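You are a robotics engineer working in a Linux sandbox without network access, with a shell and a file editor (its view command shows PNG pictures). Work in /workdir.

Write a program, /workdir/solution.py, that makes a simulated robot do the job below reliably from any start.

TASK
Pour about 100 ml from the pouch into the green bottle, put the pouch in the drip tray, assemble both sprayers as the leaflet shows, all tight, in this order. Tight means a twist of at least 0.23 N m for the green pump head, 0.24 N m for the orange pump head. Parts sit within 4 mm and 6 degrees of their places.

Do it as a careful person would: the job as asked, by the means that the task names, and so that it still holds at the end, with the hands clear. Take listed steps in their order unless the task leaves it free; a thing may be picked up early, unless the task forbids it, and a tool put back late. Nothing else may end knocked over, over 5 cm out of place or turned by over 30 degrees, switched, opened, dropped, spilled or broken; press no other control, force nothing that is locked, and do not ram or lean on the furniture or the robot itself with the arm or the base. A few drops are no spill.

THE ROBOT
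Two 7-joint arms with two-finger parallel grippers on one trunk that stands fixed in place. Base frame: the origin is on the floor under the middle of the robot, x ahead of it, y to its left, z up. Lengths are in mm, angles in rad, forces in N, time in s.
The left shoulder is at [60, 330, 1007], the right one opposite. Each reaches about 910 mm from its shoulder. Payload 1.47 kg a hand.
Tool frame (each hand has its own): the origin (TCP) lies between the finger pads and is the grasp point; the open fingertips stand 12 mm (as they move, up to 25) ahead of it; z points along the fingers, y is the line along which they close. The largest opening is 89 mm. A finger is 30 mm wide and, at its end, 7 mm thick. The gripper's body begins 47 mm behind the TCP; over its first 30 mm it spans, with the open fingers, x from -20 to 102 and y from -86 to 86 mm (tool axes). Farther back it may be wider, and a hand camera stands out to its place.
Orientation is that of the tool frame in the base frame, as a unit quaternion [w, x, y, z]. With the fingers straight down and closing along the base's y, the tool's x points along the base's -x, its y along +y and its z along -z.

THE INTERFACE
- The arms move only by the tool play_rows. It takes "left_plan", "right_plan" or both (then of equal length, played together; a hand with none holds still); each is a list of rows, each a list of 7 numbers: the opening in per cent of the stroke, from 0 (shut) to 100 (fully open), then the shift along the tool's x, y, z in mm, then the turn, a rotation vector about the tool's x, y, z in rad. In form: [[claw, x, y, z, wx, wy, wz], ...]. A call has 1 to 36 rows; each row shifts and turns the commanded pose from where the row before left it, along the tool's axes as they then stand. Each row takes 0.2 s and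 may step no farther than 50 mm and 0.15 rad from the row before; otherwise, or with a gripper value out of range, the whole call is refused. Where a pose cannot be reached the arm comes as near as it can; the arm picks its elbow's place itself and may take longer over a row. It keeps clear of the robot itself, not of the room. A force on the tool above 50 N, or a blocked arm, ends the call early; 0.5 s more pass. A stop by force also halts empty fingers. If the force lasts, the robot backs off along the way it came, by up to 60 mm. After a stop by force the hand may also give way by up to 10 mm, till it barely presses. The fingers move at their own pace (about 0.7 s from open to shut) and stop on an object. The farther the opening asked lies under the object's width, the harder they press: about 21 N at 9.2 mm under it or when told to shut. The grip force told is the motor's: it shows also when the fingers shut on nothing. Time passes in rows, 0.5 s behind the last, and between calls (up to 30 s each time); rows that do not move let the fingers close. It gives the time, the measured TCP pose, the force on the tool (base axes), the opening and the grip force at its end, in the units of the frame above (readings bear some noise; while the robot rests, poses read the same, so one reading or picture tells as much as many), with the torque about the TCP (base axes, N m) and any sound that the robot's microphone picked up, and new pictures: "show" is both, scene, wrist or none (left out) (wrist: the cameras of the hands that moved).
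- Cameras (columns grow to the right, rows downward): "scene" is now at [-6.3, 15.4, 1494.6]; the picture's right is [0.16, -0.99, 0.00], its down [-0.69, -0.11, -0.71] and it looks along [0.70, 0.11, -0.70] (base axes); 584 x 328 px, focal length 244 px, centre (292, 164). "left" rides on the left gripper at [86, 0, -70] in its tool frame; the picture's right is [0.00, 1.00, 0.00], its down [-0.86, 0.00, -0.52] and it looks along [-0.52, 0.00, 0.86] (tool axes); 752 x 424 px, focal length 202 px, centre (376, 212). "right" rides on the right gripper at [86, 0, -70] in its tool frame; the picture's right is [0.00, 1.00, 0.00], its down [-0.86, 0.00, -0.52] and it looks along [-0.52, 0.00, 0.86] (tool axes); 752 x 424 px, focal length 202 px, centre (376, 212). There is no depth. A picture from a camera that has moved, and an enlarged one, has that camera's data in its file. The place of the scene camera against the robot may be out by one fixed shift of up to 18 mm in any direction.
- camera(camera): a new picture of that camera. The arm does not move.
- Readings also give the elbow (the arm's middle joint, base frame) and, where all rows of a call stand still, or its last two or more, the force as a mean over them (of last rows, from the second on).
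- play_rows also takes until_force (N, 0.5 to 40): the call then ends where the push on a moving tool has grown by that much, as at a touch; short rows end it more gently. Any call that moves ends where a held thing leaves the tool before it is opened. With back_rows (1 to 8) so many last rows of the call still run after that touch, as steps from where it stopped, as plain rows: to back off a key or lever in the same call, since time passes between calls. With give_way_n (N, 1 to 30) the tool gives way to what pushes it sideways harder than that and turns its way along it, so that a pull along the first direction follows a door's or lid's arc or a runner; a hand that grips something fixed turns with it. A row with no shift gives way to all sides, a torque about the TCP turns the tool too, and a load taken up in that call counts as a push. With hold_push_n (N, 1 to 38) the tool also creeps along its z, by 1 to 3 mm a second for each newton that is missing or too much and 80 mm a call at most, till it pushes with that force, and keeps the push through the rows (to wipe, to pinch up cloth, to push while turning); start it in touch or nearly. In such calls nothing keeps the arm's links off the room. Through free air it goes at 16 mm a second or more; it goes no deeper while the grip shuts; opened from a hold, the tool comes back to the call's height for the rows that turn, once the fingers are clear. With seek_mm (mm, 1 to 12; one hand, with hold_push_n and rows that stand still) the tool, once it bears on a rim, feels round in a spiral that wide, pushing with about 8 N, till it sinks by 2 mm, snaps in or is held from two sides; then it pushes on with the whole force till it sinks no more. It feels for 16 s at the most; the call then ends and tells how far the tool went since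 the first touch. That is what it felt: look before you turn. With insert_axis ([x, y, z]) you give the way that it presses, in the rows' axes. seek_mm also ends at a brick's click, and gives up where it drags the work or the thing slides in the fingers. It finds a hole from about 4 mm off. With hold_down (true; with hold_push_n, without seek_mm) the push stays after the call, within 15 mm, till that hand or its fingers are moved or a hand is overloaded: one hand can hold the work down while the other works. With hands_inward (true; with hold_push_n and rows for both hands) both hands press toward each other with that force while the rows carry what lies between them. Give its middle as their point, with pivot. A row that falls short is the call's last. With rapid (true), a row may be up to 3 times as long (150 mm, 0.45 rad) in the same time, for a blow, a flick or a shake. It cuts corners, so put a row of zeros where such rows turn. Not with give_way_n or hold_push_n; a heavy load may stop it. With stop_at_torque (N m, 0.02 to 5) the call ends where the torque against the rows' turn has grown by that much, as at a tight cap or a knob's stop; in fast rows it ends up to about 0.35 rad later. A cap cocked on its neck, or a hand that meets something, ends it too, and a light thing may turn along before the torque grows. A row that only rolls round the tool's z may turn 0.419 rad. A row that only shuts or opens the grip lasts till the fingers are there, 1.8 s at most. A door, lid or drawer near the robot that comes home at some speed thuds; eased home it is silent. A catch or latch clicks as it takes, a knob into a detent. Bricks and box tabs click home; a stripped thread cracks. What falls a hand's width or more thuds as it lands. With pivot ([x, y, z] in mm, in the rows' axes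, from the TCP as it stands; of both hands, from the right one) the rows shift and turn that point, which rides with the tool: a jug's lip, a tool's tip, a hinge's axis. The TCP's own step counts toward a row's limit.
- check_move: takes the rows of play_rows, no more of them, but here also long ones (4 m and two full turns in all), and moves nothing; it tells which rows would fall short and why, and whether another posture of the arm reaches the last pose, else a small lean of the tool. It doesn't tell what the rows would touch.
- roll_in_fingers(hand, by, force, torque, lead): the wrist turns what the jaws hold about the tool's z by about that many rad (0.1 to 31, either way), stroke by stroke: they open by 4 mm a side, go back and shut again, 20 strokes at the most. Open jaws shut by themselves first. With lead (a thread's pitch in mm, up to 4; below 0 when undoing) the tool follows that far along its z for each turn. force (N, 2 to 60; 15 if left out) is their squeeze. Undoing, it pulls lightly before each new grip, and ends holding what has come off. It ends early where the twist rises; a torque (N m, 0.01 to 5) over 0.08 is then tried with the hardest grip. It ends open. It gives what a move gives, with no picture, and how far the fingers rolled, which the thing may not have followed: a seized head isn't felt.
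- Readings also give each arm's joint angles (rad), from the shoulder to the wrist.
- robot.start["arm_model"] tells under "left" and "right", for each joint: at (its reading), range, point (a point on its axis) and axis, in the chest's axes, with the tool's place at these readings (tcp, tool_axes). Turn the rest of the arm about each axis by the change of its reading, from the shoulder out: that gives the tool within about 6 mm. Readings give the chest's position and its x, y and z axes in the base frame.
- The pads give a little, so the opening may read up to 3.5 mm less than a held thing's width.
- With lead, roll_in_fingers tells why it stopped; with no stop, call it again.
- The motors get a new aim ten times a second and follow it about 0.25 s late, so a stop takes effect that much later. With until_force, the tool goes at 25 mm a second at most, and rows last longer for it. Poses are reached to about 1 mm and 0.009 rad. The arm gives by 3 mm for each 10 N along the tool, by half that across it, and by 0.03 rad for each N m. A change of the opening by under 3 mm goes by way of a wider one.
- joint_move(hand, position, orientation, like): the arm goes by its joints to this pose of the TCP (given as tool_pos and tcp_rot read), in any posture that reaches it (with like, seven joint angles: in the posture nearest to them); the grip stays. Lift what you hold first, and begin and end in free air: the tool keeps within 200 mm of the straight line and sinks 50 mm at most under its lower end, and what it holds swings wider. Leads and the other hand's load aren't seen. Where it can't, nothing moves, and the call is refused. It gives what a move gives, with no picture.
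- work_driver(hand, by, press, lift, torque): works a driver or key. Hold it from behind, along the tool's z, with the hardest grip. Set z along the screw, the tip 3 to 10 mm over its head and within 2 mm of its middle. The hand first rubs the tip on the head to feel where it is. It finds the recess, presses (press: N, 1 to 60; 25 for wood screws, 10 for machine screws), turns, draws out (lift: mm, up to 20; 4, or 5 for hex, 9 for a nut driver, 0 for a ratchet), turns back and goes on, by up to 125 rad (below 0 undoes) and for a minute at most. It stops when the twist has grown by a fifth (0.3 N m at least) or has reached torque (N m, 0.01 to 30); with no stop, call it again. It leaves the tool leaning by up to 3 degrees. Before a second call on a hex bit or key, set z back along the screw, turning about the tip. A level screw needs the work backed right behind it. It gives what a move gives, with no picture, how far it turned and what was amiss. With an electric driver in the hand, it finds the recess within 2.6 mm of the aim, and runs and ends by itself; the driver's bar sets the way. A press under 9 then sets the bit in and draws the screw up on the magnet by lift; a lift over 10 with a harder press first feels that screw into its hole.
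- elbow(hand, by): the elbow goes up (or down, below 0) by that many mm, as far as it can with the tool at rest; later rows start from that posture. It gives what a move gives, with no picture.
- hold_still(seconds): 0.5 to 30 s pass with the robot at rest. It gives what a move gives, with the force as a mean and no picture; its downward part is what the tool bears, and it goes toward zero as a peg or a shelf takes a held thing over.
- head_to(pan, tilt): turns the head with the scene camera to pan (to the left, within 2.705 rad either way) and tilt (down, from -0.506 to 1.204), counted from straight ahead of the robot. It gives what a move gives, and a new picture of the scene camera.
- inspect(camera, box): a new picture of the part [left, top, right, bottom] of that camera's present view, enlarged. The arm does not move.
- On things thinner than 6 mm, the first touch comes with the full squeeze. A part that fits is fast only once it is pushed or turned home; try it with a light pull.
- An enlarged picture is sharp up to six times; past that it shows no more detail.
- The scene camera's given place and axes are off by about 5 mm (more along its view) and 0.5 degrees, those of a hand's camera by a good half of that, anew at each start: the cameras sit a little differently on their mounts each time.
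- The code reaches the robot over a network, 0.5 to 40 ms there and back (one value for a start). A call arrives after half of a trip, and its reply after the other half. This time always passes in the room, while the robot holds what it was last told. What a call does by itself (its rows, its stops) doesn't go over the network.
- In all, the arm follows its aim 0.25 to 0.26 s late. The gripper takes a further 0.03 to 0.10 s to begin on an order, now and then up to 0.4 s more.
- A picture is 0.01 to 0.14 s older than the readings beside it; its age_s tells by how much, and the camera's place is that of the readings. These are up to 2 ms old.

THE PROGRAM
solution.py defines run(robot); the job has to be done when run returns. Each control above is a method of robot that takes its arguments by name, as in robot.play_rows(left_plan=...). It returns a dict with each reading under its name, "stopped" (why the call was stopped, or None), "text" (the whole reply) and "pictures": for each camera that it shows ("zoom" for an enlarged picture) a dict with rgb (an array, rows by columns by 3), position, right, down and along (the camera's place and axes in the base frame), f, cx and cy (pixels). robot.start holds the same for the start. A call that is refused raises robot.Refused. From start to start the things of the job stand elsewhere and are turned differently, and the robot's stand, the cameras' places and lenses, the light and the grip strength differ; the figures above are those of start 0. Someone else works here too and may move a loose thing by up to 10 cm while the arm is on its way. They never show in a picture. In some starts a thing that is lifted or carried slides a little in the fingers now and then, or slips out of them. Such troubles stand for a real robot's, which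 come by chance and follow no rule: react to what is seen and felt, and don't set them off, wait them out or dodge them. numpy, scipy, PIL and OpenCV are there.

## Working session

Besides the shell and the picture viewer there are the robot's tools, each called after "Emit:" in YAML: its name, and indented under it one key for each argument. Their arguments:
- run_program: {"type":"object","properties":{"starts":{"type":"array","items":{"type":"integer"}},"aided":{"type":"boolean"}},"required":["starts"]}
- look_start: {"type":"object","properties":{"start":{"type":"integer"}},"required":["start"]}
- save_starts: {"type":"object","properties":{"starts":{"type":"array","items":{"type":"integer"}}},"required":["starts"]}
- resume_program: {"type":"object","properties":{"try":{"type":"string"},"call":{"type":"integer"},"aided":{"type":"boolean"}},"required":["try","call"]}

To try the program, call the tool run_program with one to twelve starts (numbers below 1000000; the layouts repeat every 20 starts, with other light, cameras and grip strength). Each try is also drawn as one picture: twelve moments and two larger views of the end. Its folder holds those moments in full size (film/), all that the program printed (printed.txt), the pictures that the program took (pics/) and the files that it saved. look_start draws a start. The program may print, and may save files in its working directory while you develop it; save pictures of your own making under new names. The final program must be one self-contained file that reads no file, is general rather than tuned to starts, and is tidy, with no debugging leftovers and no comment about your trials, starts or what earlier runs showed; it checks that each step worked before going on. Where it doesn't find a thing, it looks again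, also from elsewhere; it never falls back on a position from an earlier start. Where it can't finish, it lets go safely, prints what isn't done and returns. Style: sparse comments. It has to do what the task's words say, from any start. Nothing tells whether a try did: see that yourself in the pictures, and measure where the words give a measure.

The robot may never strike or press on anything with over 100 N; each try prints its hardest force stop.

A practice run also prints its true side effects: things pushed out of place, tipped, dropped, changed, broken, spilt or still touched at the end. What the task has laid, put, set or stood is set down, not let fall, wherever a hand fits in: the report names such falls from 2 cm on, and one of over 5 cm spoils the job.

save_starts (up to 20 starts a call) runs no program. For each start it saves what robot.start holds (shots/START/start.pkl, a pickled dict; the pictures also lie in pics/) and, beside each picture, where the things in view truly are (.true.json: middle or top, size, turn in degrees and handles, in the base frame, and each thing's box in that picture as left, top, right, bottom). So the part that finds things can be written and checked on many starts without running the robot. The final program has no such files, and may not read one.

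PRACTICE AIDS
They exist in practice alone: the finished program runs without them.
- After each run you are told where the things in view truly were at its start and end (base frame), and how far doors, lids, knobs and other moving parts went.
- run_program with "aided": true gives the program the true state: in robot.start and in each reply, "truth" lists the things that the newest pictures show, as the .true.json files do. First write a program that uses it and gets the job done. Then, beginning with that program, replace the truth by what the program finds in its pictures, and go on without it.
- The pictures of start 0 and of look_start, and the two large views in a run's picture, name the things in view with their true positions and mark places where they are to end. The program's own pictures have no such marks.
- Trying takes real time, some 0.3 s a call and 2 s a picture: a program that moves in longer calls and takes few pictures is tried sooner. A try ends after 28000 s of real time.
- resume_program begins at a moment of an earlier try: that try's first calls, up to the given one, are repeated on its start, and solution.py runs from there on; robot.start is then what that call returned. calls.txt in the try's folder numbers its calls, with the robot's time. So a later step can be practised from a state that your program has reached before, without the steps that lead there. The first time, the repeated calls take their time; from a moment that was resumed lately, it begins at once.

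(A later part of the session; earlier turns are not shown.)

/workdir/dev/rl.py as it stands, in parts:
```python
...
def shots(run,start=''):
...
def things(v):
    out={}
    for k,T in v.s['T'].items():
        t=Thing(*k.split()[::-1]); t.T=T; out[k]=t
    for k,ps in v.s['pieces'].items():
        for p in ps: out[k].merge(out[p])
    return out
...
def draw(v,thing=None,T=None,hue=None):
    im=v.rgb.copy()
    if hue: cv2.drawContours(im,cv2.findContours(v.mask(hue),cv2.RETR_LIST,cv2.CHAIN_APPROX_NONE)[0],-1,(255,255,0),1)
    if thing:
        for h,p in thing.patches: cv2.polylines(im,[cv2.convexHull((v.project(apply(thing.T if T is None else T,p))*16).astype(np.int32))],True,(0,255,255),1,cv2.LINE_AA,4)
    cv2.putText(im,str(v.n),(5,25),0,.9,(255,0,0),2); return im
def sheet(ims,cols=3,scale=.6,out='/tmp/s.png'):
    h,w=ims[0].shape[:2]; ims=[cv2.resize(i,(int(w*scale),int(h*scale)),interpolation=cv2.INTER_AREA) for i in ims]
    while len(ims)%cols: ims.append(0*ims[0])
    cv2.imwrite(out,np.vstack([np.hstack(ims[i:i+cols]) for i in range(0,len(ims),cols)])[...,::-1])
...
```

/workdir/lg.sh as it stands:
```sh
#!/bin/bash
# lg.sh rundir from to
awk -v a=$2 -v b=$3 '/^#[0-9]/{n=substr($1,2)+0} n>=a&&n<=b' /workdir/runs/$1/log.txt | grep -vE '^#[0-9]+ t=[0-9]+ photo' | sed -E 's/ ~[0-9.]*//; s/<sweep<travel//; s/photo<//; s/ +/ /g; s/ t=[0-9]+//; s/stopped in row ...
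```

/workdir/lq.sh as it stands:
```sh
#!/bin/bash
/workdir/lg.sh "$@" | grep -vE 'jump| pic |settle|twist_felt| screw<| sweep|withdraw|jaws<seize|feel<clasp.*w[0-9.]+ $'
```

```bash
cd /workdir/dev; cat lq.sh lg.sh; grep -n "^## \|^!! " ../runs/050_start10/log.txt | cut -c1-170; cd /tmp; for n in 5 7 8 9 11 12 13 14 15 16 19; do [ -f mockall$n.txt ] && uniq -c mockall$n.txt | cut -c6-70; done
```

```text
1:## MODE ['o']
2:## Done: pour into the green bottle. cpu 1 wall 0
3:## Done: put the pouch in the drip tray. cpu 1 wall 0
5:## STEP 2 site_holder at call 1
190:!! slid green pump head by [ 28.  54. -45.] tilt 0>0 yaw -107.0
191:## Setback: the green head slipped out of the fingers. cpu 26 wall 374
192:##   ['attempt:2113', 'site_holder:1889', 'put_aside:1700', 'bring:1696', 'set_down:1581', 'begin:1488', 'begin:990', 'travel:1077', 'sweep:949', 'jump:925', 'call:11
409:## Done: set out the holder. cpu 47 wall 728
410:## Done: fit the green sprayer's bottle. cpu 47 wall 728
412:## STEP 4 fit_bottle orange at call 296
531:## Done: fit the orange sprayer's bottle. cpu 52 wall 975
532:## Done: fit the green sprayer's tube. cpu 52 wall 975
533:## Done: fit the orange sprayer's tube. cpu 52 wall 975
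534:## Done: fit the green sprayer's head. cpu 52 wall 975
536:## STEP 8 fit_head orange at call 404
565:!! moved green trigger lever by [ 9. 29.  0.] tilt 0>0 yaw 114.0
600:!! moved orange pump head by [ 2.  2. -2.] tilt 1>0 yaw 31.0
606:!! moved orange pump head by [-2. -2. -1.] tilt 0>1 yaw -149.0
613:!! moved orange bottle by [-2. -2.  2.] tilt 0>1 yaw -152.0
615:!! moved orange pump head by [ 0. -2. -2.] tilt 1>1 yaw 31.0
638:!! moved orange bottle by [ 2.  1. -2.] tilt 1>0 yaw -151.0
639:!! moved orange pump head by [2. 2. 0.] tilt 1>0 yaw 21.0
643:## Done: fit the orange sprayer's head. cpu 54 wall 1314
644:## Done: fit the green trigger. cpu 54 wall 1314
645:## Done: fit the green nozzle. cpu 54 wall 1314
646:## Done: fit the green hood. cpu 54 wall 1314
648:## STEP 12 snap_on trigger orange at call 496
747:!! slid orange trigger lever by [-0.  1. -3.] tilt 1>89 yaw -176.0
762:!! slid orange trigger lever by [-1. -0. -3.] tilt 89>113 yaw 2.0
793:## Setback: the orange trigger is not to be seen in the fingers. cpu 60 wall 1607
794:##   ['attempt:2113', 'snap_on:2075', 'offer:1571', 'examine:1355']
828:## Setback: the orange trigger is not to be seen in the fingers. cpu 62 wall 1693
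829:##   ['attempt:2113', 'snap_on:2075', 'offer:1571', 'examine:1355']
871:## Setback: the orange trigger is not to be seen in the fingers. cpu 64 wall 1803
872:##   ['attempt:2113', 'snap_on:2075', 'offer:1571', 'examine:1355']
873:## FAILED STEP 12
880:## Done: fit the orange trigger. cpu 64 wall 1824
882:## STEP 13 snap_on nozzle orange at call 687
979:!! slid orange trigger lever by [-147.  -38. -894.] tilt 113>48 yaw 66.0
981:!! slid orange trigger lever by [  627.   512. -1294.] tilt 48>0 yaw -131.0
983:!! slid orange trigger lever by [ 448. -439. -195.] tilt 0>0 yaw -131.0
985:!! slid orange trigger lever by [ 5. 15. 47.] tilt 0>0 yaw -131.0
987:!! slid orange trigger lever by [ 0.  3. -0.] tilt 0>0 yaw -131.0
989:!! slid orange trigger lever by [ 3. 16. 44.] tilt 0>0 yaw -131.0
995:!! slid orange trigger lever by [ 1. -2. -1.] tilt 0>0 yaw -131.0
998:!! slid orange trigger lever by [-2. -2.  0.] tilt 0>0 yaw -131.0
1002:!! moved orange bottle by [1. 3. 0.] tilt 0>0 yaw 86.0
1003:!! slid orange trigger lever by [ 3.  4. -1.] tilt 0>0 yaw -131.0
1007:!! moved orange bottle by [-2. -3.  0.] tilt 0>0 yaw 86.0
1009:!! slid orange trigger lever by [-2. -3.  1.] tilt 0>0 yaw -131.0
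1012:!! moved bottle holder by [1. 3. 0.] tilt 0>0 yaw -105.0
1013:!! moved orange bottle by [ 5. 16. 41.] tilt 0>0 yaw 86.0
1014:!! moved orange pump head by [ 4. 15. 41.] tilt 0>0 yaw -102.0
1015:!! slid orange trigger lever by [ -4. -15. -41.] tilt 0>0 yaw -131.0
1016:!! moved orange nozzle by [ 4. 14. 41.] tilt 89>89 yaw -13.0
1017:## Done: fit the orange nozzle. cpu 69 wall 2124
1019:!! slid orange trigger lever by [ 0.  3. -0.] tilt 0>0 yaw -131.0
1020:## STEP 14 snap_on hood orange at call 788
1031:!! slid orange trigger lever by [-0. -3.  0.] tilt 0>0 yaw -131.0
1033:!! slid orange trigger lever by [ 0.  3. -0.] tilt 0>0 yaw -131.0
1053:## Setback: the orange head is not where it was. cpu 72 wall 2217
1054:##   ['attempt:2113', 'snap_on:2072', 'present:2065', 'swivel:2024', 'restudy:1325']
1084:## Setback: the orange head is not where it was. cpu 74 wall 2305
1085:##   ['attempt:2113', 'snap_on:2072', 'present:2065', 'swivel:2024', 'restudy:1325']
1088:!! moved orange bottle by [48. 59. -8.] tilt 0>14 yaw 79.0
1089:!! moved orange pump head by [ 53.  79. -10.] tilt 0>14 yaw -110.0
1090:!! slid orange trigger lever by [-76. -58.  13.] tilt 0>0 yaw -131.0
1091:!! moved orange nozzle by [50. 86. -1.] tilt 89>76 yaw -57.0
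1101:!! slid orange trigger lever by [-2.  1.  0.] tilt 0>0 yaw -131.0
1121:## Setback: the orange head is not where it was. cpu 75 wall 2424
1122:##   ['attempt:2113', 'snap_on:2072', 'present:2065', 'swivel:2024', 'restudy:1325']
1123:## FAILED STEP 14
1126:!! moved orange bottle by [ -9.  98. -43.] tilt 14>83 yaw 107.0
1127:!! moved orange pump head by [  27.  153. -115.] tilt 14>83 yaw -122.0
1128:!! slid orange trigger lever by [  33. -209.  121.] tilt 0>0 yaw -131.0
1129:!! moved orange nozzle by [ 45. 198. -98.] tilt 76>5 yaw -98.0
1131:!! slid orange trigger lever by [ 1. -4.  3.] tilt 0>0 yaw -131.0
1133:!! moved orange pump head by [ 0. -1. -3.] tilt 83>83 yaw -119.0
1134:!! slid orange trigger lever by [ 4. -2.  1.] tilt 0>0 yaw -131.0
1135:!! moved orange nozzle by [ 0.  0. -3.] tilt 5>4 yaw -98.0
1137:!! moved orange bottle by [-3. -1. -9.] tilt 83>90 yaw 153.0
1138:!! moved orange pump head by [ -1.   0. -18.] tilt 83>90 yaw 51.0
1139:!! slid orange trigger lever by [ 3.  3. 17.] tilt 0>0 yaw -131.0
1140:!! moved orange nozzle by [  2.   4. -20.] tilt 4>4 yaw -97.0
1141:## Done: fit the orange hood. cpu 75 wall 2448
1143:!! slid orange trigger lever by [-7. -2.  1.] tilt 0>0 yaw -131.0
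1144:## STEP 15 line_up at call 868
1174:## Setback: the orange head is not where it was. cpu 77 wall 2611
1175:##   ['attempt:2113', 'line_up:2268', 'swivel:2024', 'restudy:1325']
1177:!! moved orange bottle by [ 1.  0. 15.] tilt 90>89 yaw 144.0
1178:!! moved orange pump head by [ 0.  0. 17.] tilt 90>89 yaw -129.0
1179:!! slid orange trigger lever by [ -7. -13. -11.] tilt 0>0 yaw -131.0
1180:!! moved orange nozzle by [ 0.  0. 17.] tilt 4>3 yaw -97.0
1208:## Setback: the orange head is not where it was. cpu 79 wall 2715
1209:##   ['attempt:2113', 'line_up:2268', 'swivel:2024', 'restudy:1325']
1213:!! moved orange bottle by [  0.   0. -15.] tilt 89>90 yaw 149.0
1214:!! moved orange pump head by [  0.   0. -16.] tilt 89>90 yaw -149.0
1215:!! slid orange trigger lever by [ 4.  6. 13.] tilt 0>0 yaw -131.0
1216:!! moved orange nozzle by [  0.   0. -16.] tilt 3>3 yaw -97.0
1218:!! slid orange trigger lever by [-2. -2.  1.] tilt 0>0 yaw -131.0
1246:## Setback: the orange head is not where it was. cpu 80 wall 2847
1247:##   ['attempt:2113', 'line_up:2268', 'swivel:2024', 'restudy:1325']
1248:## FAILED STEP 15
1250:!! moved orange bottle by [-2. -1. 15.] tilt 90>89 yaw 144.0
1251:!! moved orange pump head by [-1.  0. 16.] tilt 90>89 yaw -118.0
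1252:!! slid orange trigger lever by [  2.  -6. -13.] tilt 0>0 yaw -131.0
1253:!! moved orange nozzle by [-1. -1. 17.] tilt 3>3 yaw -98.0
1256:!! moved orange bottle by [2. 1. 2.] tilt 89>90 yaw 151.0
1257:!! slid orange trigger lever by [ 4. 12. -6.] tilt 0>0 yaw -131.0
1262:!! moved orange bottle by [  0.  -2. -17.] tilt 90>90 yaw 152.0
1263:!! moved orange pump head by [  1.  -1. -17.] tilt 89>90 yaw 32.0
1264:!! slid orange trigger lever by [ 0.  1. 17.] tilt 0>0 yaw -131.0
1265:!! moved orange nozzle by [  2.   0. -18.] tilt 3>4 yaw -97.0
1266:## Done: line up the sprayers. cpu 80 wall 2872
 1 == 5: calls 1046 t 1897 pics 263 uns 0 cpu 35 pouch>[665 131] 
 1 == 7: calls 923 t 1675 pics 232 uns 0 cpu 32 orange hood>[ 590
 1 == 8: calls 981 t 1750 pics 249 uns 0 cpu 27 green head>[560 1
 1 == 9: calls 968 t 1764 pics 239 uns 0 cpu 36 pouch>[800 300] o
 1 == 11: calls 1043 t 1912 pics 258 uns 0 cpu 42 pouch>[ 636 -21
 1 == 12: calls 1062 t 1957 pics 261 uns 0 cpu 55 orange hood>[ 5
 1 == 13: calls 1094 t 2021 pics 265 uns 0 cpu 53 pouch>[620  91]
 1 == 14: calls 960 t 1755 pics 237 uns 0 cpu 47 pouch>[800 300] 
 1 == 15: calls 851 t 1518 pics 223 uns 0 cpu 29 pouch>[850 300] 
 1 == 16: calls 893 t 1614 pics 228 uns 0 cpu 35 pouch>[800 300] 
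 1 == 19: calls 970 t 1771 pics 247 uns 0 cpu 41 green bottle>[ 5cat: lq.sh: No such file or directory
cat: lg.sh: No such file or directory
```

View /workdir/runs/050_start10/film.png

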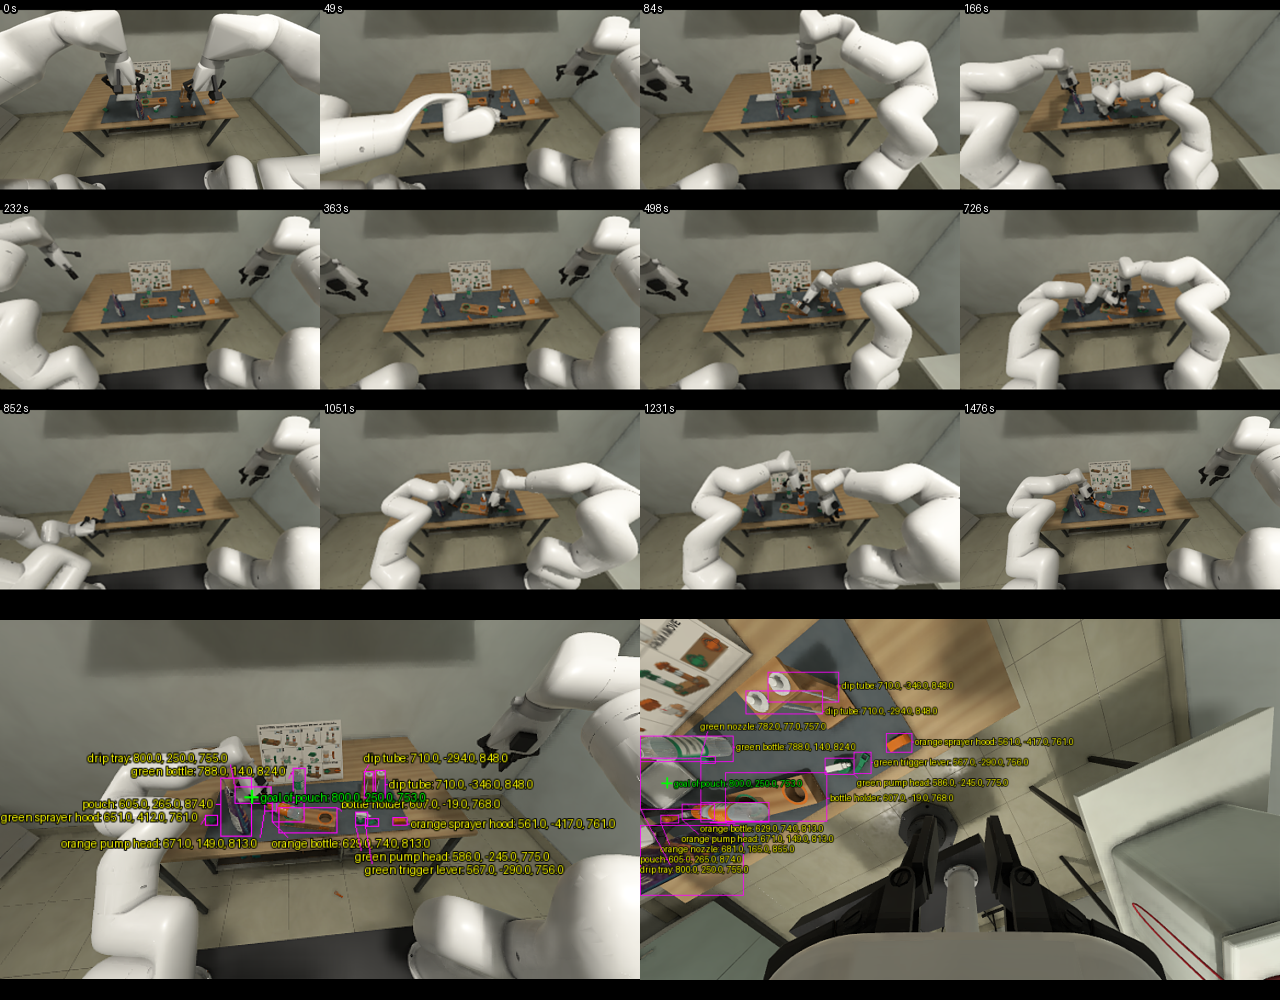

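```bash
cd /workdir; cat lq.sh; sed -n 728,880p runs/050_start10/log.txt | grep -v "jump<\|photo<\| pic \|sweep<" | cut -c1-190
```

```text
#!/bin/bash
/workdir/lg.sh "$@" | grep -vE 'jump| pic |settle|twist_felt| screw<| sweep|withdraw|jaws<seize|feel<clasp.*w[0-9.]+ $'
== study orange trigger err [-0.3  0.6 -0.   0.5  0. ] tilt 0 age 0
#565 t=854 jaws<seize<pick ~1.6 L [436.9 348.4 833.0] F[-0.01 0.05 0.15] Tz-0.03 w35.3 
   fit orange trigger 1 q 0.66 moved [ 0.3  0.1 -0. ] [-0.1  0.1  0. ]
   fit orange trigger 4 q 0.66 moved [ 0.1  0.1 -0. ] [-0.   0.   0.1]
== confirm orange trigger err [-0.1  0.7 -0.   0.6  0. ] tilt 0 age 0
#572 t=861 settle<clasp<seize ~0.9 L [497.2 10.4 821.8] F[0.8 -0.2 -0.1] Tz-0.01 w35.3 
#573 t=864 feel<clasp<seize ~3.0 L [497.5 10.2 776.9] F[0.7 -0.8 0.7] Tz0.02 w35.3 
#574 t=864 jaws<clasp<seize ~1.5 L [497.5 10.3 776.9] F[0.16 0.18 -0.18] Tz0.01 w19.8 
#575 t=866 withdraw<pick<take ~2.2 L [498.2 11.1 822.8] F[0.3 -0.4 0.2] Tz-0.01 w19.8 
#577 REFUSED joint_move it found no way there; nothing moved
!! slid orange trigger lever by [-0.  1. -3.] tilt 1>89 yaw -176.0
   fit orange trigger 3 q 0.51 moved [-14.1  -0.6   9. ] [-1.2 27.3  0. ]
== examine orange trigger err [-13.7  -0.6  11.2  -0.5 -26.2] tilt 89 age 0 orange head err [ 0.2 -0.9 -0.4 -1.6  0.2] tilt 0 age 0 in hand [15.2 -0.   1.9] [  0.  -27.4  -0. ]
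#590 REFUSED joint_move it found no way there; nothing moved
!! slid orange trigger lever by [-1. -0. -3.] tilt 89>113 yaw 2.0
   fit orange trigger 3 q 0.12 moved [14.6  0.6 -0.6] [  1.4 -30.3   0.1]
   fit orange trigger 4 q 0.21 moved [15.   0.6 -0.8] [  1.3 -29.3   0.1]
   fit orange trigger 5 q 0.05 moved [ 0.9  0.  -3. ] [-0.   0.4 -0. ]
   fit orange trigger 6 q 0.2 moved [15.1  0.6 -1.1] [  1.3 -29.    0.1]
   fit orange trigger 7 q 0.04 moved [ 0.7  0.  -2.8] [-0.   0.4  0. ]
## Setback: the orange trigger is not to be seen in the fingers. cpu 60 wall 1607
##   ['attempt:2113', 'snap_on:2075', 'offer:1571', 'examine:1355']
#617 t=928 withdraw<free_hands<attempt ~1.3 L [477.1 -102.3 927.8] F[-0.01 -0.2 -0.17] Tz-0.01 w19.3 
   fit orange trigger 3 q 0.01 moved [-0.2 -0.  -0.5] [ 0. -0.  0.]
   fit orange trigger 4 q 0.01 moved [-0.2  0.  -1. ] [-0. -0.  0.]
   fit orange trigger 5 q 0.05 moved [ 0.8  0.  -3.1] [-0.   0.2  0. ]
   fit orange trigger 6 q 0.05 moved [ 0.3 -0.  -2.3] [-0.   0.2  0. ]
   fit orange trigger 7 q 0.03 moved [ 1.4  0.1 -3.6] [-0.   0.5 -0. ]
## Setback: the orange trigger is not to be seen in the fingers. cpu 62 wall 1693
##   ['attempt:2113', 'snap_on:2075', 'offer:1571', 'examine:1355']
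#645 t=972 withdraw<free_hands<attempt ~1.4 L [477.1 -102.3 927.8] F[-0.32 -0.33 -0.19] Tz0.02 w19.3 
#651 t=985 settle<set_down<free_hands ~1.3 L [686.1 176.9 816.8] F[-0.08 0.15 -0.01] Tz0.0 w19.3 
#652 t=988 feel<set_down<free_hands ~4.7 L [686.4 176.9 792.3] F[-0.2 0.4 0.5] Tz-0.01 w19.3 stopped in row 12 (left hand): the force on the tool changed by as much as was asked; the command
#654 REFUSED joint_move it found no way there; nothing moved
   fit orange trigger 3 q 0.0 moved [ 0. -0.  0.] [0. 0. 0.]
   fit orange trigger 4 q 0.0 moved [ 0. -0.  0.] [0. 0. 0.]
   fit orange trigger 5 q 0.05 moved [ 1.   0.  -2.6] [-0.   0.5 -0. ]
   fit orange trigger 6 q 0.04 moved [ 1.1  0.  -2.7] [-0.   0.5 -0. ]
   fit orange trigger 7 q 0.04 moved [ 1.1  0.  -2.6] [-0.   0.5  0. ]
## Setback: the orange trigger is not to be seen in the fingers. cpu 64 wall 1803
##   ['attempt:2113', 'snap_on:2075', 'offer:1571', 'examine:1355']
## FAILED STEP 12
#681 t=1031 withdraw<free_hands<run ~1.2 L [476.3 -102.6 927.0] F[-0.17 -0.41 -0.18] Tz0.02 w19.3 
#685 t=1039 settle<set_down<free_hands ~1.0 L [686.3 176.9 816.6] F[0.06 0.1 -0.01] Tz-0.01 w19.3 
#686 t=1042 feel<set_down<free_hands ~5.5 L [686.6 177.1 792.1] F[0.6 -1.1 0.3] Tz0.0 w19.3 stopped in row 12 (left hand): the force on the tool changed by as much as was asked; the commande
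## Done: fit the orange trigger. cpu 64 wall 1824
```

```bash
cd /workdir; cat py; cat dev/rl.py 2>/dev/null || cat rl.py
```

```text
#!/bin/bash
cd /workdir/dev; (echo "from rl import *"; cat) > /workdir/dev/_tmp$$.py; python3 _tmp$$.py "$@"; rm _tmp$$.py
import pickle,glob,sys,time,os
src=''.join(open(f).read() for f in sorted(glob.glob('/workdir/dev/src/*.py')))
open('/tmp/src_all.py','w').write(src)
exec(compile(src,'/tmp/src_all.py','exec'))
np.set_printoptions(precision=2,suppress=True,linewidth=200)
class H: pass
def shots(run,start=''):
    d=glob.glob(f'/workdir/runs/{run:03d}_start{start if start!="" else "*"}')[0]; f=open(d+'/shots.pk','rb'); S=[]
    try:
        while 1: S.append(pickle.load(f))
    except EOFError: pass
    files=sorted(glob.glob(d+'/pics/*_zoom.png'),key=lambda p:int(os.path.basename(p).split('_')[0]))
    V={}
    for s,p in zip(S,files):
        v=View.__new__(View); v.rgb=cv2.imread(p)[...,::-1].copy(); v.given,v.f,v.centre=s['given'],s['f'],s['centre']; v.size=np.array(v.rgb.shape[1::-1])
        v.hand=H(); v.hand.name,v.hand.mount,v.hand.grey=s['hand'],s['mount'],s['grey']; v.screens=[Solid(*x) for x in s['screens']]; v.found={}; v.s=s; v.n=s['n']; v.file=p; V[s['n']]=v
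    for v in V.values():
        if v.hand.grey is None: v.hand=next((w.hand for w in V.values() if w.hand.name==v.hand.name and w.hand.grey is not None),v.hand)
    return V
def things(v):
    out={}
    for k,T in v.s['T'].items():
        t=Thing(*k.split()[::-1]); t.T=T; out[k]=t
    for k,ps in v.s['pieces'].items():
        for p in ps: out[k].merge(out[p])
    return out
def scr(W,*but): return solids_of(t for k,t in W.items() if k not in('mat','tray',*but,*[str(p) for b in but for p in W[b].pieces]))
def draw(v,thing=None,T=None,hue=None):
    im=v.rgb.copy()
    if hue: cv2.drawContours(im,cv2.findContours(v.mask(hue),cv2.RETR_LIST,cv2.CHAIN_APPROX_NONE)[0],-1,(255,255,0),1)
    if thing:
        for h,p in thing.patches: cv2.polylines(im,[cv2.convexHull((v.project(apply(thing.T if T is None else T,p))*16).astype(np.int32))],True,(0,255,255),1,cv2.LINE_AA,4)
    cv2.putText(im,str(v.n),(5,25),0,.9,(255,0,0),2); return im
def sheet(ims,cols=3,scale=.6,out='/tmp/s.png'):
    h,w=ims[0].shape[:2]; ims=[cv2.resize(i,(int(w*scale),int(h*scale)),interpolation=cv2.INTER_AREA) for i in ims]
    while len(ims)%cols: ims.append(0*ims[0])
    cv2.imwrite(out,np.vstack([np.hstack(ims[i:i+cols]) for i in range(0,len(ims),cols)])[...,::-1])
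def crop(v,t,r=18,S=180):
    m=v.project(t.middle()); k=S/2/(r*v.f/((t.middle()-at(v.T))@v.T[:3,2])); M=np.array([[k,0,S/2-k*m[0]],[0,k,S/2-k*m[1]]])
    im=cv2.warpAffine(v.rgb,M,(S,S),flags=cv2.INTER_CUBIC); im=np.clip(im*1.5,0,255).astype(np.uint8)
    ms=cv2.warpAffine(v.mask(t.colour),M,(S,S),flags=cv2.INTER_NEAREST); cv2.drawContours(im,cv2.findContours(ms,1,1)[0],-1,(255,255,0),1)
    cv2.polylines(im,[cv2.convexHull((((v.project(apply(t.T,t.outline))-m)*k+S/2)*16).astype(np.int32))],True,(0,255,255),1,cv2.LINE_AA,4); return im
```

```bash
cd /workdir; sed -n 742,765p runs/050_start10/log.txt | cut -c1-130 | grep -v " pic "; ./py <<'E'
V=shots(50,10); ims=[]
for n,v in V.items():
    if 576<n<612:
        W=things(v); ims.append(draw(v,W['orange trigger'],hue='orange'))
sheet(ims[:9],3,.55)
E
```

```text
#575 t=866 withdraw<pick<take ~2.2 L [498.2 11.1 822.8] F[0.3 -0.4 0.2] Tz-0.01 w19.8 
#576 t=868 jump<sweep<travel ~4.7 L [525.3 -45.8 901.5] F[1.0 0.6 0.2] Tz0.02 w19.3 
#577 REFUSED joint_move it found no way there; nothing moved
#578 t=874 sweep<travel<begin ~13.4 L [471.6 -101.8 942.0] F[0.2 -0.5 -0.6] Tz0.02 w19.3 
#579 t=874 photo<examine<offer ~1.5 L [471.5 -101.0 942.3] F[-0.03 -0.21 -0.01] Tz0.02 w19.3 R [434.1 -534.0 1159.0] F[-0.19 -0.09
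!! slid orange trigger lever by [-0.  1. -3.] tilt 1>89 yaw -176.0
#581 t=878 jump<sweep<travel ~5.7 R [576.0 -255.6 955.0] F[0.2 1.1 0.3] Tz0.0 w32.1 
#582 t=879 photo<closeups<examine ~1.4 L [471.5 -100.9 942.2] F[-0.21 -0.08 0.25] Tz-0.01 w19.3 R [576.0 -255.7 955.3] F[0.36 -0.0
#584 t=882 jump<sweep<travel ~5.0 R [437.2 -133.3 1097.2] F[0.4 -0.2 -0.1] Tz-0.04 w32.1 
#585 t=884 jump<sweep<travel ~2.1 R [401.3 -96.7 1111.0] F[0.4 0.5 1.1] Tz0.01 w32.1 
#586 t=885 photo<closeups<examine ~1.4 L [471.5 -100.9 942.2] F[-0.02 -0.08 0.03] Tz0.05 w19.3 R [401.4 -96.7 1111.1] F[-0.01 0.15
   fit orange trigger 3 q 0.51 moved [-14.1  -0.6   9. ] [-1.2 27.3  0. ]
== examine orange trigger err [-13.7  -0.6  11.2  -0.5 -26.2] tilt 89 age 0 orange head err [ 0.2 -0.9 -0.4 -1.6  0.2] tilt 0 age 
#588 t=887 jump<sweep<travel ~3.3 R [434.0 -534.7 1159.1] F[-0.9 -0.5 0.9] Tz0.0 w32.1 
#589 t=888 jump<sweep<travel ~1.4 L [514.4 -16.3 896.4] F[0.1 -0.6 0.1] Tz-0.05 w19.3 
#590 REFUSED joint_move it found no way there; nothing moved
#591 t=890 sweep<travel<begin ~2.4 L [478.0 -102.3 928.6] F[0.0 0.9 0.2] Tz0.02 w19.3 
!! slid orange trigger lever by [-1. -0. -3.] tilt 89>113 yaw 2.0
#592 t=891 photo<examine<offer ~1.4 L [477.1 -102.3 927.8] F[0.19 -0.09 -0.1] Tz0.03 w19.3 R [434.0 -534.2 1158.7] F[-0.21 -0.09 -
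#594 t=894 jump<sweep<travel ~5.0 R [576.4 -255.3 954.9] F[-0.7 0.5 0.1] Tz0.04 w32.1 
```

View /tmp/s.png

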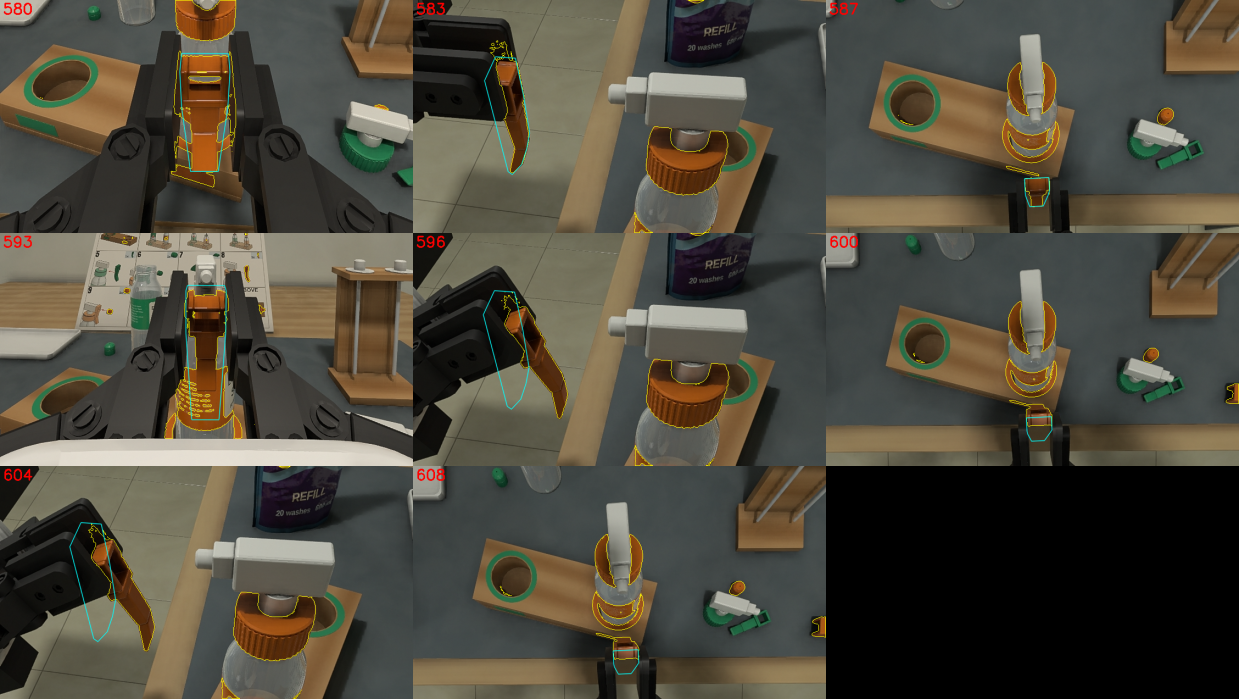

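```bash
cd /workdir; for n in 0 1 3 6 8 9 10 11 14 15 16 17; do grep -E "^== examine|^!! slid" runs/050_start$n/log.txt | head -22| sed -E "s/ age [0-9]+//g; s/== examine //; s/ +/ /g; s/^/$n: /" | grep -v "slid orange trigger lever.*-131" | cut -c1-190; done
```

```text
0: green bottle err [-1.1 0.6 -0.6 0. 0.2] tilt 0 holder err [ 0.4 -0.9 0. -0.3 0. ] tilt 0 in hand [-0.8 -0.1 0. ] [ 0. -0.2 0. ]
0: green head err [-0.2 -0.2 -1.6 -0.1 1.6] tilt 0 green bottle err [-0.8 -0.2 0. 0. 0. ] tilt 0 in hand [-0.9 0. 1.1] [ 0. -1.6 -0. ]
0: green trigger err [-0.1 -0.3 0.4 3.6 -2.4] tilt 93 green head err [-0.1 -0.9 -0.3 -0.3 0. ] tilt 0 in hand [-0. 0.1 -1.1] [ 0. 0.7 -0. ]
0: green nozzle err [ 0.4 0.6 -0.1 0. 2.6] tilt 87 green head err [ 0.1 -1.3 -0.2 -1.7 0.3] tilt 0 in hand [ 0.3 -0.1 -0.8] [ 0. -0.2 0. ]
0: green hood err [-0.2 0.4 -0.2 0.4 -0.1] tilt 1 green head err [ 0.7 -0.3 0.1 0.3 0.4] tilt 0 in hand [-0.5 0. -0.6] [ 0. 0.7 -0. ]
1: green bottle err [-1.3 -0.4 -0.4 0. 0.2] tilt 2 holder err [ 0.3 -0.5 0. -0.1 0. ] tilt 0 in hand [ 2.5 -0.1 0.5] [-0. -2. 0.]
1: green head err [ 0.8 0.3 -0.2 0.2 -0.4] tilt 64 in hand [ 0.2 -0.2 -0.5] [-0. 1.4 0. ]
1: !! slid green pump head by [ 0. -1. -6.] tilt 64>4 yaw 45.0
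1: !! slid green pump head by [ 1. -0. -5.] tilt 0>2 yaw 165.0
1: green head err [ 0.8 -0.6 -0.8 -0.2 -0.1] tilt 2 green bottle err [-1.4 -1.4 -0. 0. 0. ] tilt 0 in hand [3.7 0. 4.9] [ 0. -2.1 -0. ]
1: green trigger err [ -0.8 0.5 1. -54.8 0.5] tilt 90 green head err [-0.4 -0.1 -0.3 1.1 0. ] tilt 0 in hand [ 0.6 -0. -1.6] [-0. 0.6 -0. ]
1: green nozzle err [-0.1 0.2 0.1 0. 1.8] tilt 88 green head err [ 0.5 -0.2 -0.2 0.1 0.1] tilt 0 in hand [ 0. 0.2 -0.9] [-0. 0.1 -0. ]
1: green hood err [-0.5 0. -0. -0.1 1. ] tilt 0 green head err [ 0.2 0.3 0. -1. 0.5] tilt 0 in hand [-0.3 -0. -0.3] [-0. -1.4 -0. ]
3: !! slid orange trigger lever by [ 9. 15. -69.] tilt 3>0 yaw 70.0
3: orange bottle err [-0.4 -1.3 0.2 0. -0.2] tilt 1 holder err [-0.2 -0.8 1.4 0.1 0.7] tilt 0 in hand [-0.5 0. -0.2] [-0. 0. -0.]
3: orange head err [-0.6 0.5 -0.4 0. -0.1] tilt 1 orange bottle err [-2.7 0.1 1.7 0. 0.7] tilt 0 in hand [ 0.5 -0. -0.4] [ 0. -1.2 -0. ]
3: orange trigger err [ 0.3 0.5 4.4 94.3 0.7] tilt 90 orange head err [-0.3 0.3 -0.3 0.3 0. ] tilt 0 in hand [ 3.2 0.1 -0.3] [ 0. 0.5 -0. ]
3: orange trigger err [ -0.7 0.2 2.9 -13.4 0.7] tilt 89 orange head err [-2.5 0.7 -0.6 -0.5 0.2] tilt 0 in hand [ 0.9 0.2 -1.4] [ 0. 0.3 -0. ]
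3: orange nozzle err [-0.8 0.1 0.4 0. 6.1] tilt 84 orange head err [-0.3 0.1 0.4 1.8 0. ] tilt 0 in hand [-0.3 0.1 -2.7] [-0. 0.7 0. ]
3: orange hood err [-0.6 0.5 1.6 0.2 1.4] tilt 0 orange head err [ 0.3 -0.3 0.2 1.2 0.1] tilt 0 in hand [ 0.4 0.1 -1.3] [ 0. -1.5 0. ]
6: green bottle err [-0.7 -0.2 -0.9 0. 1. ] tilt 0 holder err [-0.6 -0.1 0. 0.1 0. ] tilt 0 in hand [-1.1 -0.1 0.4] [ 0. 1. -0.]
6: green bottle err [-0.7 0.5 -0.7 0. -2.5] tilt 3 holder err [-1.1 -0.2 0. 0.1 0. ] tilt 0 in hand [-2.7 -0.2 0.4] [0. 0.8 0. ]
6: green head err [-0.9 0.2 -1.2 0.2 -0.4] tilt 1 green bottle err [-0.4 -1.3 0. 0. 0. ] tilt 0 in hand [-0.7 -0.3 0.6] [-0. -0.9 0. ]
6: green trigger err [-1.6 0.7 2.4 10.4 1.3] tilt 91 green head err [-1.2 -0.3 -0.3 1.6 0. ] tilt 0 in hand [ 0.4 0. -3. ] [-0. 2.1 -0. ]
6: green nozzle err [-0.2 -0.8 0. 0. -1.1] tilt 91 green head err [-0.2 0.3 0. 0.8 0.3] tilt 0 in hand [-0.3 -0.2 -0.9] [-0. -0. -0.]
6: green hood err [-0.9 -0. -1.2 0.3 1.4] tilt 0 green head err [-1. 0.2 0.8 0.3 0.1] tilt 0 in hand [ 0.2 -0. 0.2] [ 0. -1.3 0. ]
8: green bottle err [-1. 0.1 -0.3 0. -0.8] tilt 1 holder err [ 0.2 -1. 0.8 0.4 0.5] tilt 0 in hand [-0.5 -0.1 -0.4] [ 0. -0.5 0. ]
8: green head err [-0.1 -0. 0.8 0.4 2. ] tilt 0 green bottle err [-1. 0.2 0.6 0. 0.5] tilt 0 in hand [ 2.2 0.2 -1.3] [-0. -2.5 -0. ]
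8: green trigger err [ -0.6 -1.5 1.2 -11.6 -2.8] tilt 90 green head err [ 0. -0.7 -0.3 0.2 0. ] tilt 0 in hand [2.7 0.1 0.5] [ 0. -2.5 -0. ]
8: green nozzle err [-0.5 -0.2 1.4 0. -0.7] tilt 90 green head err [-0.4 -0.5 -0.2 1.5 0.1] tilt 0 in hand [-1.9 0.1 -1.8] [-0. 0.7 0. ]
8: !! slid green sprayer hood by [ 1. 24. -161.] tilt 2>26 yaw -154.0
8: green hood err [-0.1 0.2 0.1 0.2 0.4] tilt 2 green head err [ 0. -0.4 -0.1 0.1 0.1] tilt 0 in hand [-0.9 0.1 -0.6] [-0. 2.3 -0. ]
9: !! slid orange trigger lever by [ -4. 2. -145.] tilt 1>0 yaw -38.0
9: orange bottle err [-0.4 -0.4 -0.3 0. -0.9] tilt 1 holder err [ 0.3 -0.5 0. 0.3 0. ] tilt 0 in hand [ 0. 0.1 -1. ] [ 0. 0. -0.]
9: orange head err [-0.5 -0.9 -0.1 0.4 1.2] tilt 0 orange bottle err [1. 0.1 0. 0. 0. ] tilt 0 in hand [ 0.3 0.1 -0.7] [-0. -1.4 0. ]
9: orange trigger err [ -0. -0.4 2.2 -161.8 1.2] tilt 90 orange head err [-0.1 0.2 -0.4 -0.5 0.1] tilt 0 in hand [ 1.7 -0.3 0.9] [-0. 1.5 0. ]
9: orange nozzle err [ 0.7 -0.7 1.3 0. -0.4] tilt 90 orange head err [ 0.4 0.8 -0.3 2.2 0.2] tilt 0 in hand [-0.2 0.2 -0.5] [-0. 0.3 -0. ]
9: orange hood err [ 1.4 0.3 0.7 1. -1. ] tilt 3 orange head err [ 0.9 -0.5 -0.5 -2.6 0.6] tilt 0 in hand [ 1.2 0. -0.4] [-0. -1.6 -0. ]
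9: orange hood err [ 0.8 0.7 0.8 0.3 -1.1] tilt 2 orange head err [ 1.3 -0.4 -0.5 -2.5 0.6] tilt 0 in hand [ 0.9 0.1 -0.4] [ 0. -1.7 -0. ]
10: pouch err [-0.8 -0.2 2.7 -0. 0.6] tilt 0 in hand [ 0.8 -0.6 -2.3] [-0.4 -0.7 1.2]
10: !! slid green pump head by [ 28. 54. -45.] tilt 0>0 yaw -107.0
10: orange bottle err [ 0.3 -0.1 0.3 0. -1.2] tilt 65 in hand [-0.5 -0. -0.1] [0. 1.2 0. ]
10: orange bottle err [ 1. 1. 0.5 0. -0.3] tilt 1 holder err [ 0.1 -0.3 0. 0.3 0. ] tilt 0 in hand [-1.1 0.3 0.6] [-0. 0.8 0. ]
10: orange head err [-0.5 -0.7 -1.5 0.1 1.4] tilt 0 orange bottle err [-1.3 -0.3 0. 0. 0. ] tilt 0 in hand [ 0.4 -0. 1.8] [-0. -1.4 -0. ]
10: !! slid orange trigger lever by [-0. 1. -3.] tilt 1>89 yaw -176.0
10: orange trigger err [-13.7 -0.6 11.2 -0.5 -26.2] tilt 89 orange head err [ 0.2 -0.9 -0.4 -1.6 0.2] tilt 0 in hand [15.2 -0. 1.9] [ 0. -27.4 -0. ]
10: !! slid orange trigger lever by [-1. -0. -3.] tilt 89>113 yaw 2.0
10: orange nozzle err [-0.9 1.1 0.1 0. 1.9] tilt 88 orange head err [-0.3 -1. -0.4 1. 0.1] tilt 0 in hand [-1.4 -0. 0. ] [-0. 0.8 0. ]
10: !! slid orange trigger lever by [-147. -38. -894.] tilt 113>48 yaw 66.0
11: !! slid green nozzle by [ 1. -1. -51.] tilt 2>0 yaw -68.0
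11: green bottle err [-0.4 -0.1 -0.3 0. 0.2] tilt 0 holder err [ 0.7 -0.2 0. -0. 0. ] tilt 0 in hand [ 0.5 -0. 0.9] [-0. 0.1 0. ]
11: green head err [ 0.1 -0.2 -1.6 -0.1 1.8] tilt 1 green bottle err [-0.7 0.7 0. 0. 0. ] tilt 0 in hand [2.6 0.1 3. ] [-0. -2.7 -0. ]
11: green trigger err [ -1. -0.2 2. -48.9 2. ] tilt 91 green head err [ 0.2 0.1 -0.3 -1.5 0.1] tilt 0 in hand [-0.1 0.2 -4.2] [-0. 3. 0.]
11: green nozzle err [-0.4 -0.8 -0. 0. -0.6] tilt 91 green head err [ 0.9 -0.8 -0.2 1.3 0.2] tilt 0 in hand [-0.4 -0.2 -0.2] [ 0. -0.3 -0. ]
11: green hood err [ 0.7 -0.2 0.3 -0.1 1.4] tilt 0 green head err [ 1.4 -1.1 -0.1 0.1 0.3] tilt 0 in hand [ 2. -0. -1.4] [-0. -1. 0.]
14: !! slid orange bottle by [ 103. -62. -145.] tilt 0>90 yaw 64.0
14: orange bottle err [-0.6 0.7 1. 0. 0.1] tilt 85 in hand [1.9 0. 0. ] [-0. -0.1 0. ]
14: orange bottle err [-1.1 1.5 1. 0. 0.4] tilt 0 holder err [-0.5 0.7 0. 0.1 0. ] tilt 0 in hand [-1.3 -0. 0.2] [-0. -0.1 0. ]
14: orange head err [-0.8 -0.5 -0.3 0.2 -1.2] tilt 2 orange bottle err [-2. 0.4 0. 0. 0. ] tilt 0 in hand [-0.3 -0. 1.2] [-0. -0.9 0. ]
14: orange trigger err [ -0.2 -0.4 3.6 -47.1 0.2] tilt 91 orange head err [-0.6 0.6 -0.2 -0.1 0.2] tilt 0 in hand [ 2.5 0. -0.8] [0. 0.9 0. ]
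14: orange trigger err [ -0.5 -0.1 2.7 -21.4 0.3] tilt 91 orange head err [-1.2 -0.4 -0. -1.4 0.4] tilt 0 in hand [ 0.5 0. -2.2] [-0. 1. 0.]
14: orange nozzle err [ 0.3 0.9 1.3 0. -1. ] tilt 90 orange head err [-0.9 -0.2 -0.2 1.6 0.7] tilt 0 in hand [-1.5 -0.1 0.5] [-0. 1.4 0. ]
15: !! slid green pump head by [ 0. 1. -45.] tilt 1>0 yaw 31.0
16: green bottle err [ 0.4 -0. -0.3 0. -0.8] tilt 1 holder err [-0.1 0.4 0. 0. 0. ] tilt 0 in hand [0.1 0.1 0.5] [0. 0.2 0. ]
16: !! slid dip tube by [ 68. -172. -186.] tilt 0>0 yaw -90.0
16: green head err [-0.4 0.1 0.9 0.4 2.4] tilt 0 green bottle err [0.3 1. 0. 0. 0. ] tilt 0 in hand [ 0.9 0.1 -0.7] [ 0. -2.6 -0. ]
16: green trigger err [ 0.2 -0.3 2. -33.2 0.5] tilt 91 green head err [-0.4 -0.5 -0.3 -1.9 0.3] tilt 0 in hand [ 1.2 0. -0.9] [0. 1.2 0. ]
16: green nozzle err [-0.3 -0. 1.7 0. -0. ] tilt 90 green head err [-0.2 -0.4 -0.2 0.5 0.5] tilt 0 in hand [-1.1 -0.1 0.3] [ 0. 0.3 -0. ]
16: green hood err [ 0.3 -0.1 0.4 0. 0.9] tilt 0 green head err [-0.1 0.9 -0.3 -1. 0.5] tilt 0 in hand [ 2.5 0. -0.2] [ 0. 0.5 -0. ]
17: green bottle err [-0.3 -0.1 -0.8 0. 0.4] tilt 0 in hand [ 1.1 -0. 0.3] [ 0. -0.4 -0. ]
17: green bottle err [-0.4 0.7 -0.5 0. 0.3] tilt 0 holder err [-0.9 0.1 -0. -0.3 0. ] tilt 0 in hand [-1.2 0.1 0.5] [-0. 0.5 -0. ]
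17: green head err [-0.2 -0.5 0.3 -0.3 0.5] tilt 0 green bottle err [ 0.2 0.7 -0. 0. 0. ] tilt 0 in hand [-0.6 0. -0.2] [ 0. 0.5 -0. ]
17: green trigger err [-0. 0.3 1.7 47.6 0.7] tilt 91 green head err [-0.5 -0.6 -0.3 -0.9 0. ] tilt 0 in hand [-0.2 -0. -2.4] [0. 1.8 0. ]
17: green nozzle err [-0.4 0.3 0.2 0. 0. ] tilt 90 green head err [ 0.2 -0. -0.3 -0.5 0.3] tilt 0 in hand [-0.2 0.1 0.5] [ 0. -0.8 -0. ]
17: green hood err [-0.3 0.2 -0.2 0.7 1.7] tilt 0 green head err [-0.2 -0.3 -0. 0.7 0.2] tilt 0 in hand [-1.3 -0. -0.6] [-0. 1.4 0. ]
```

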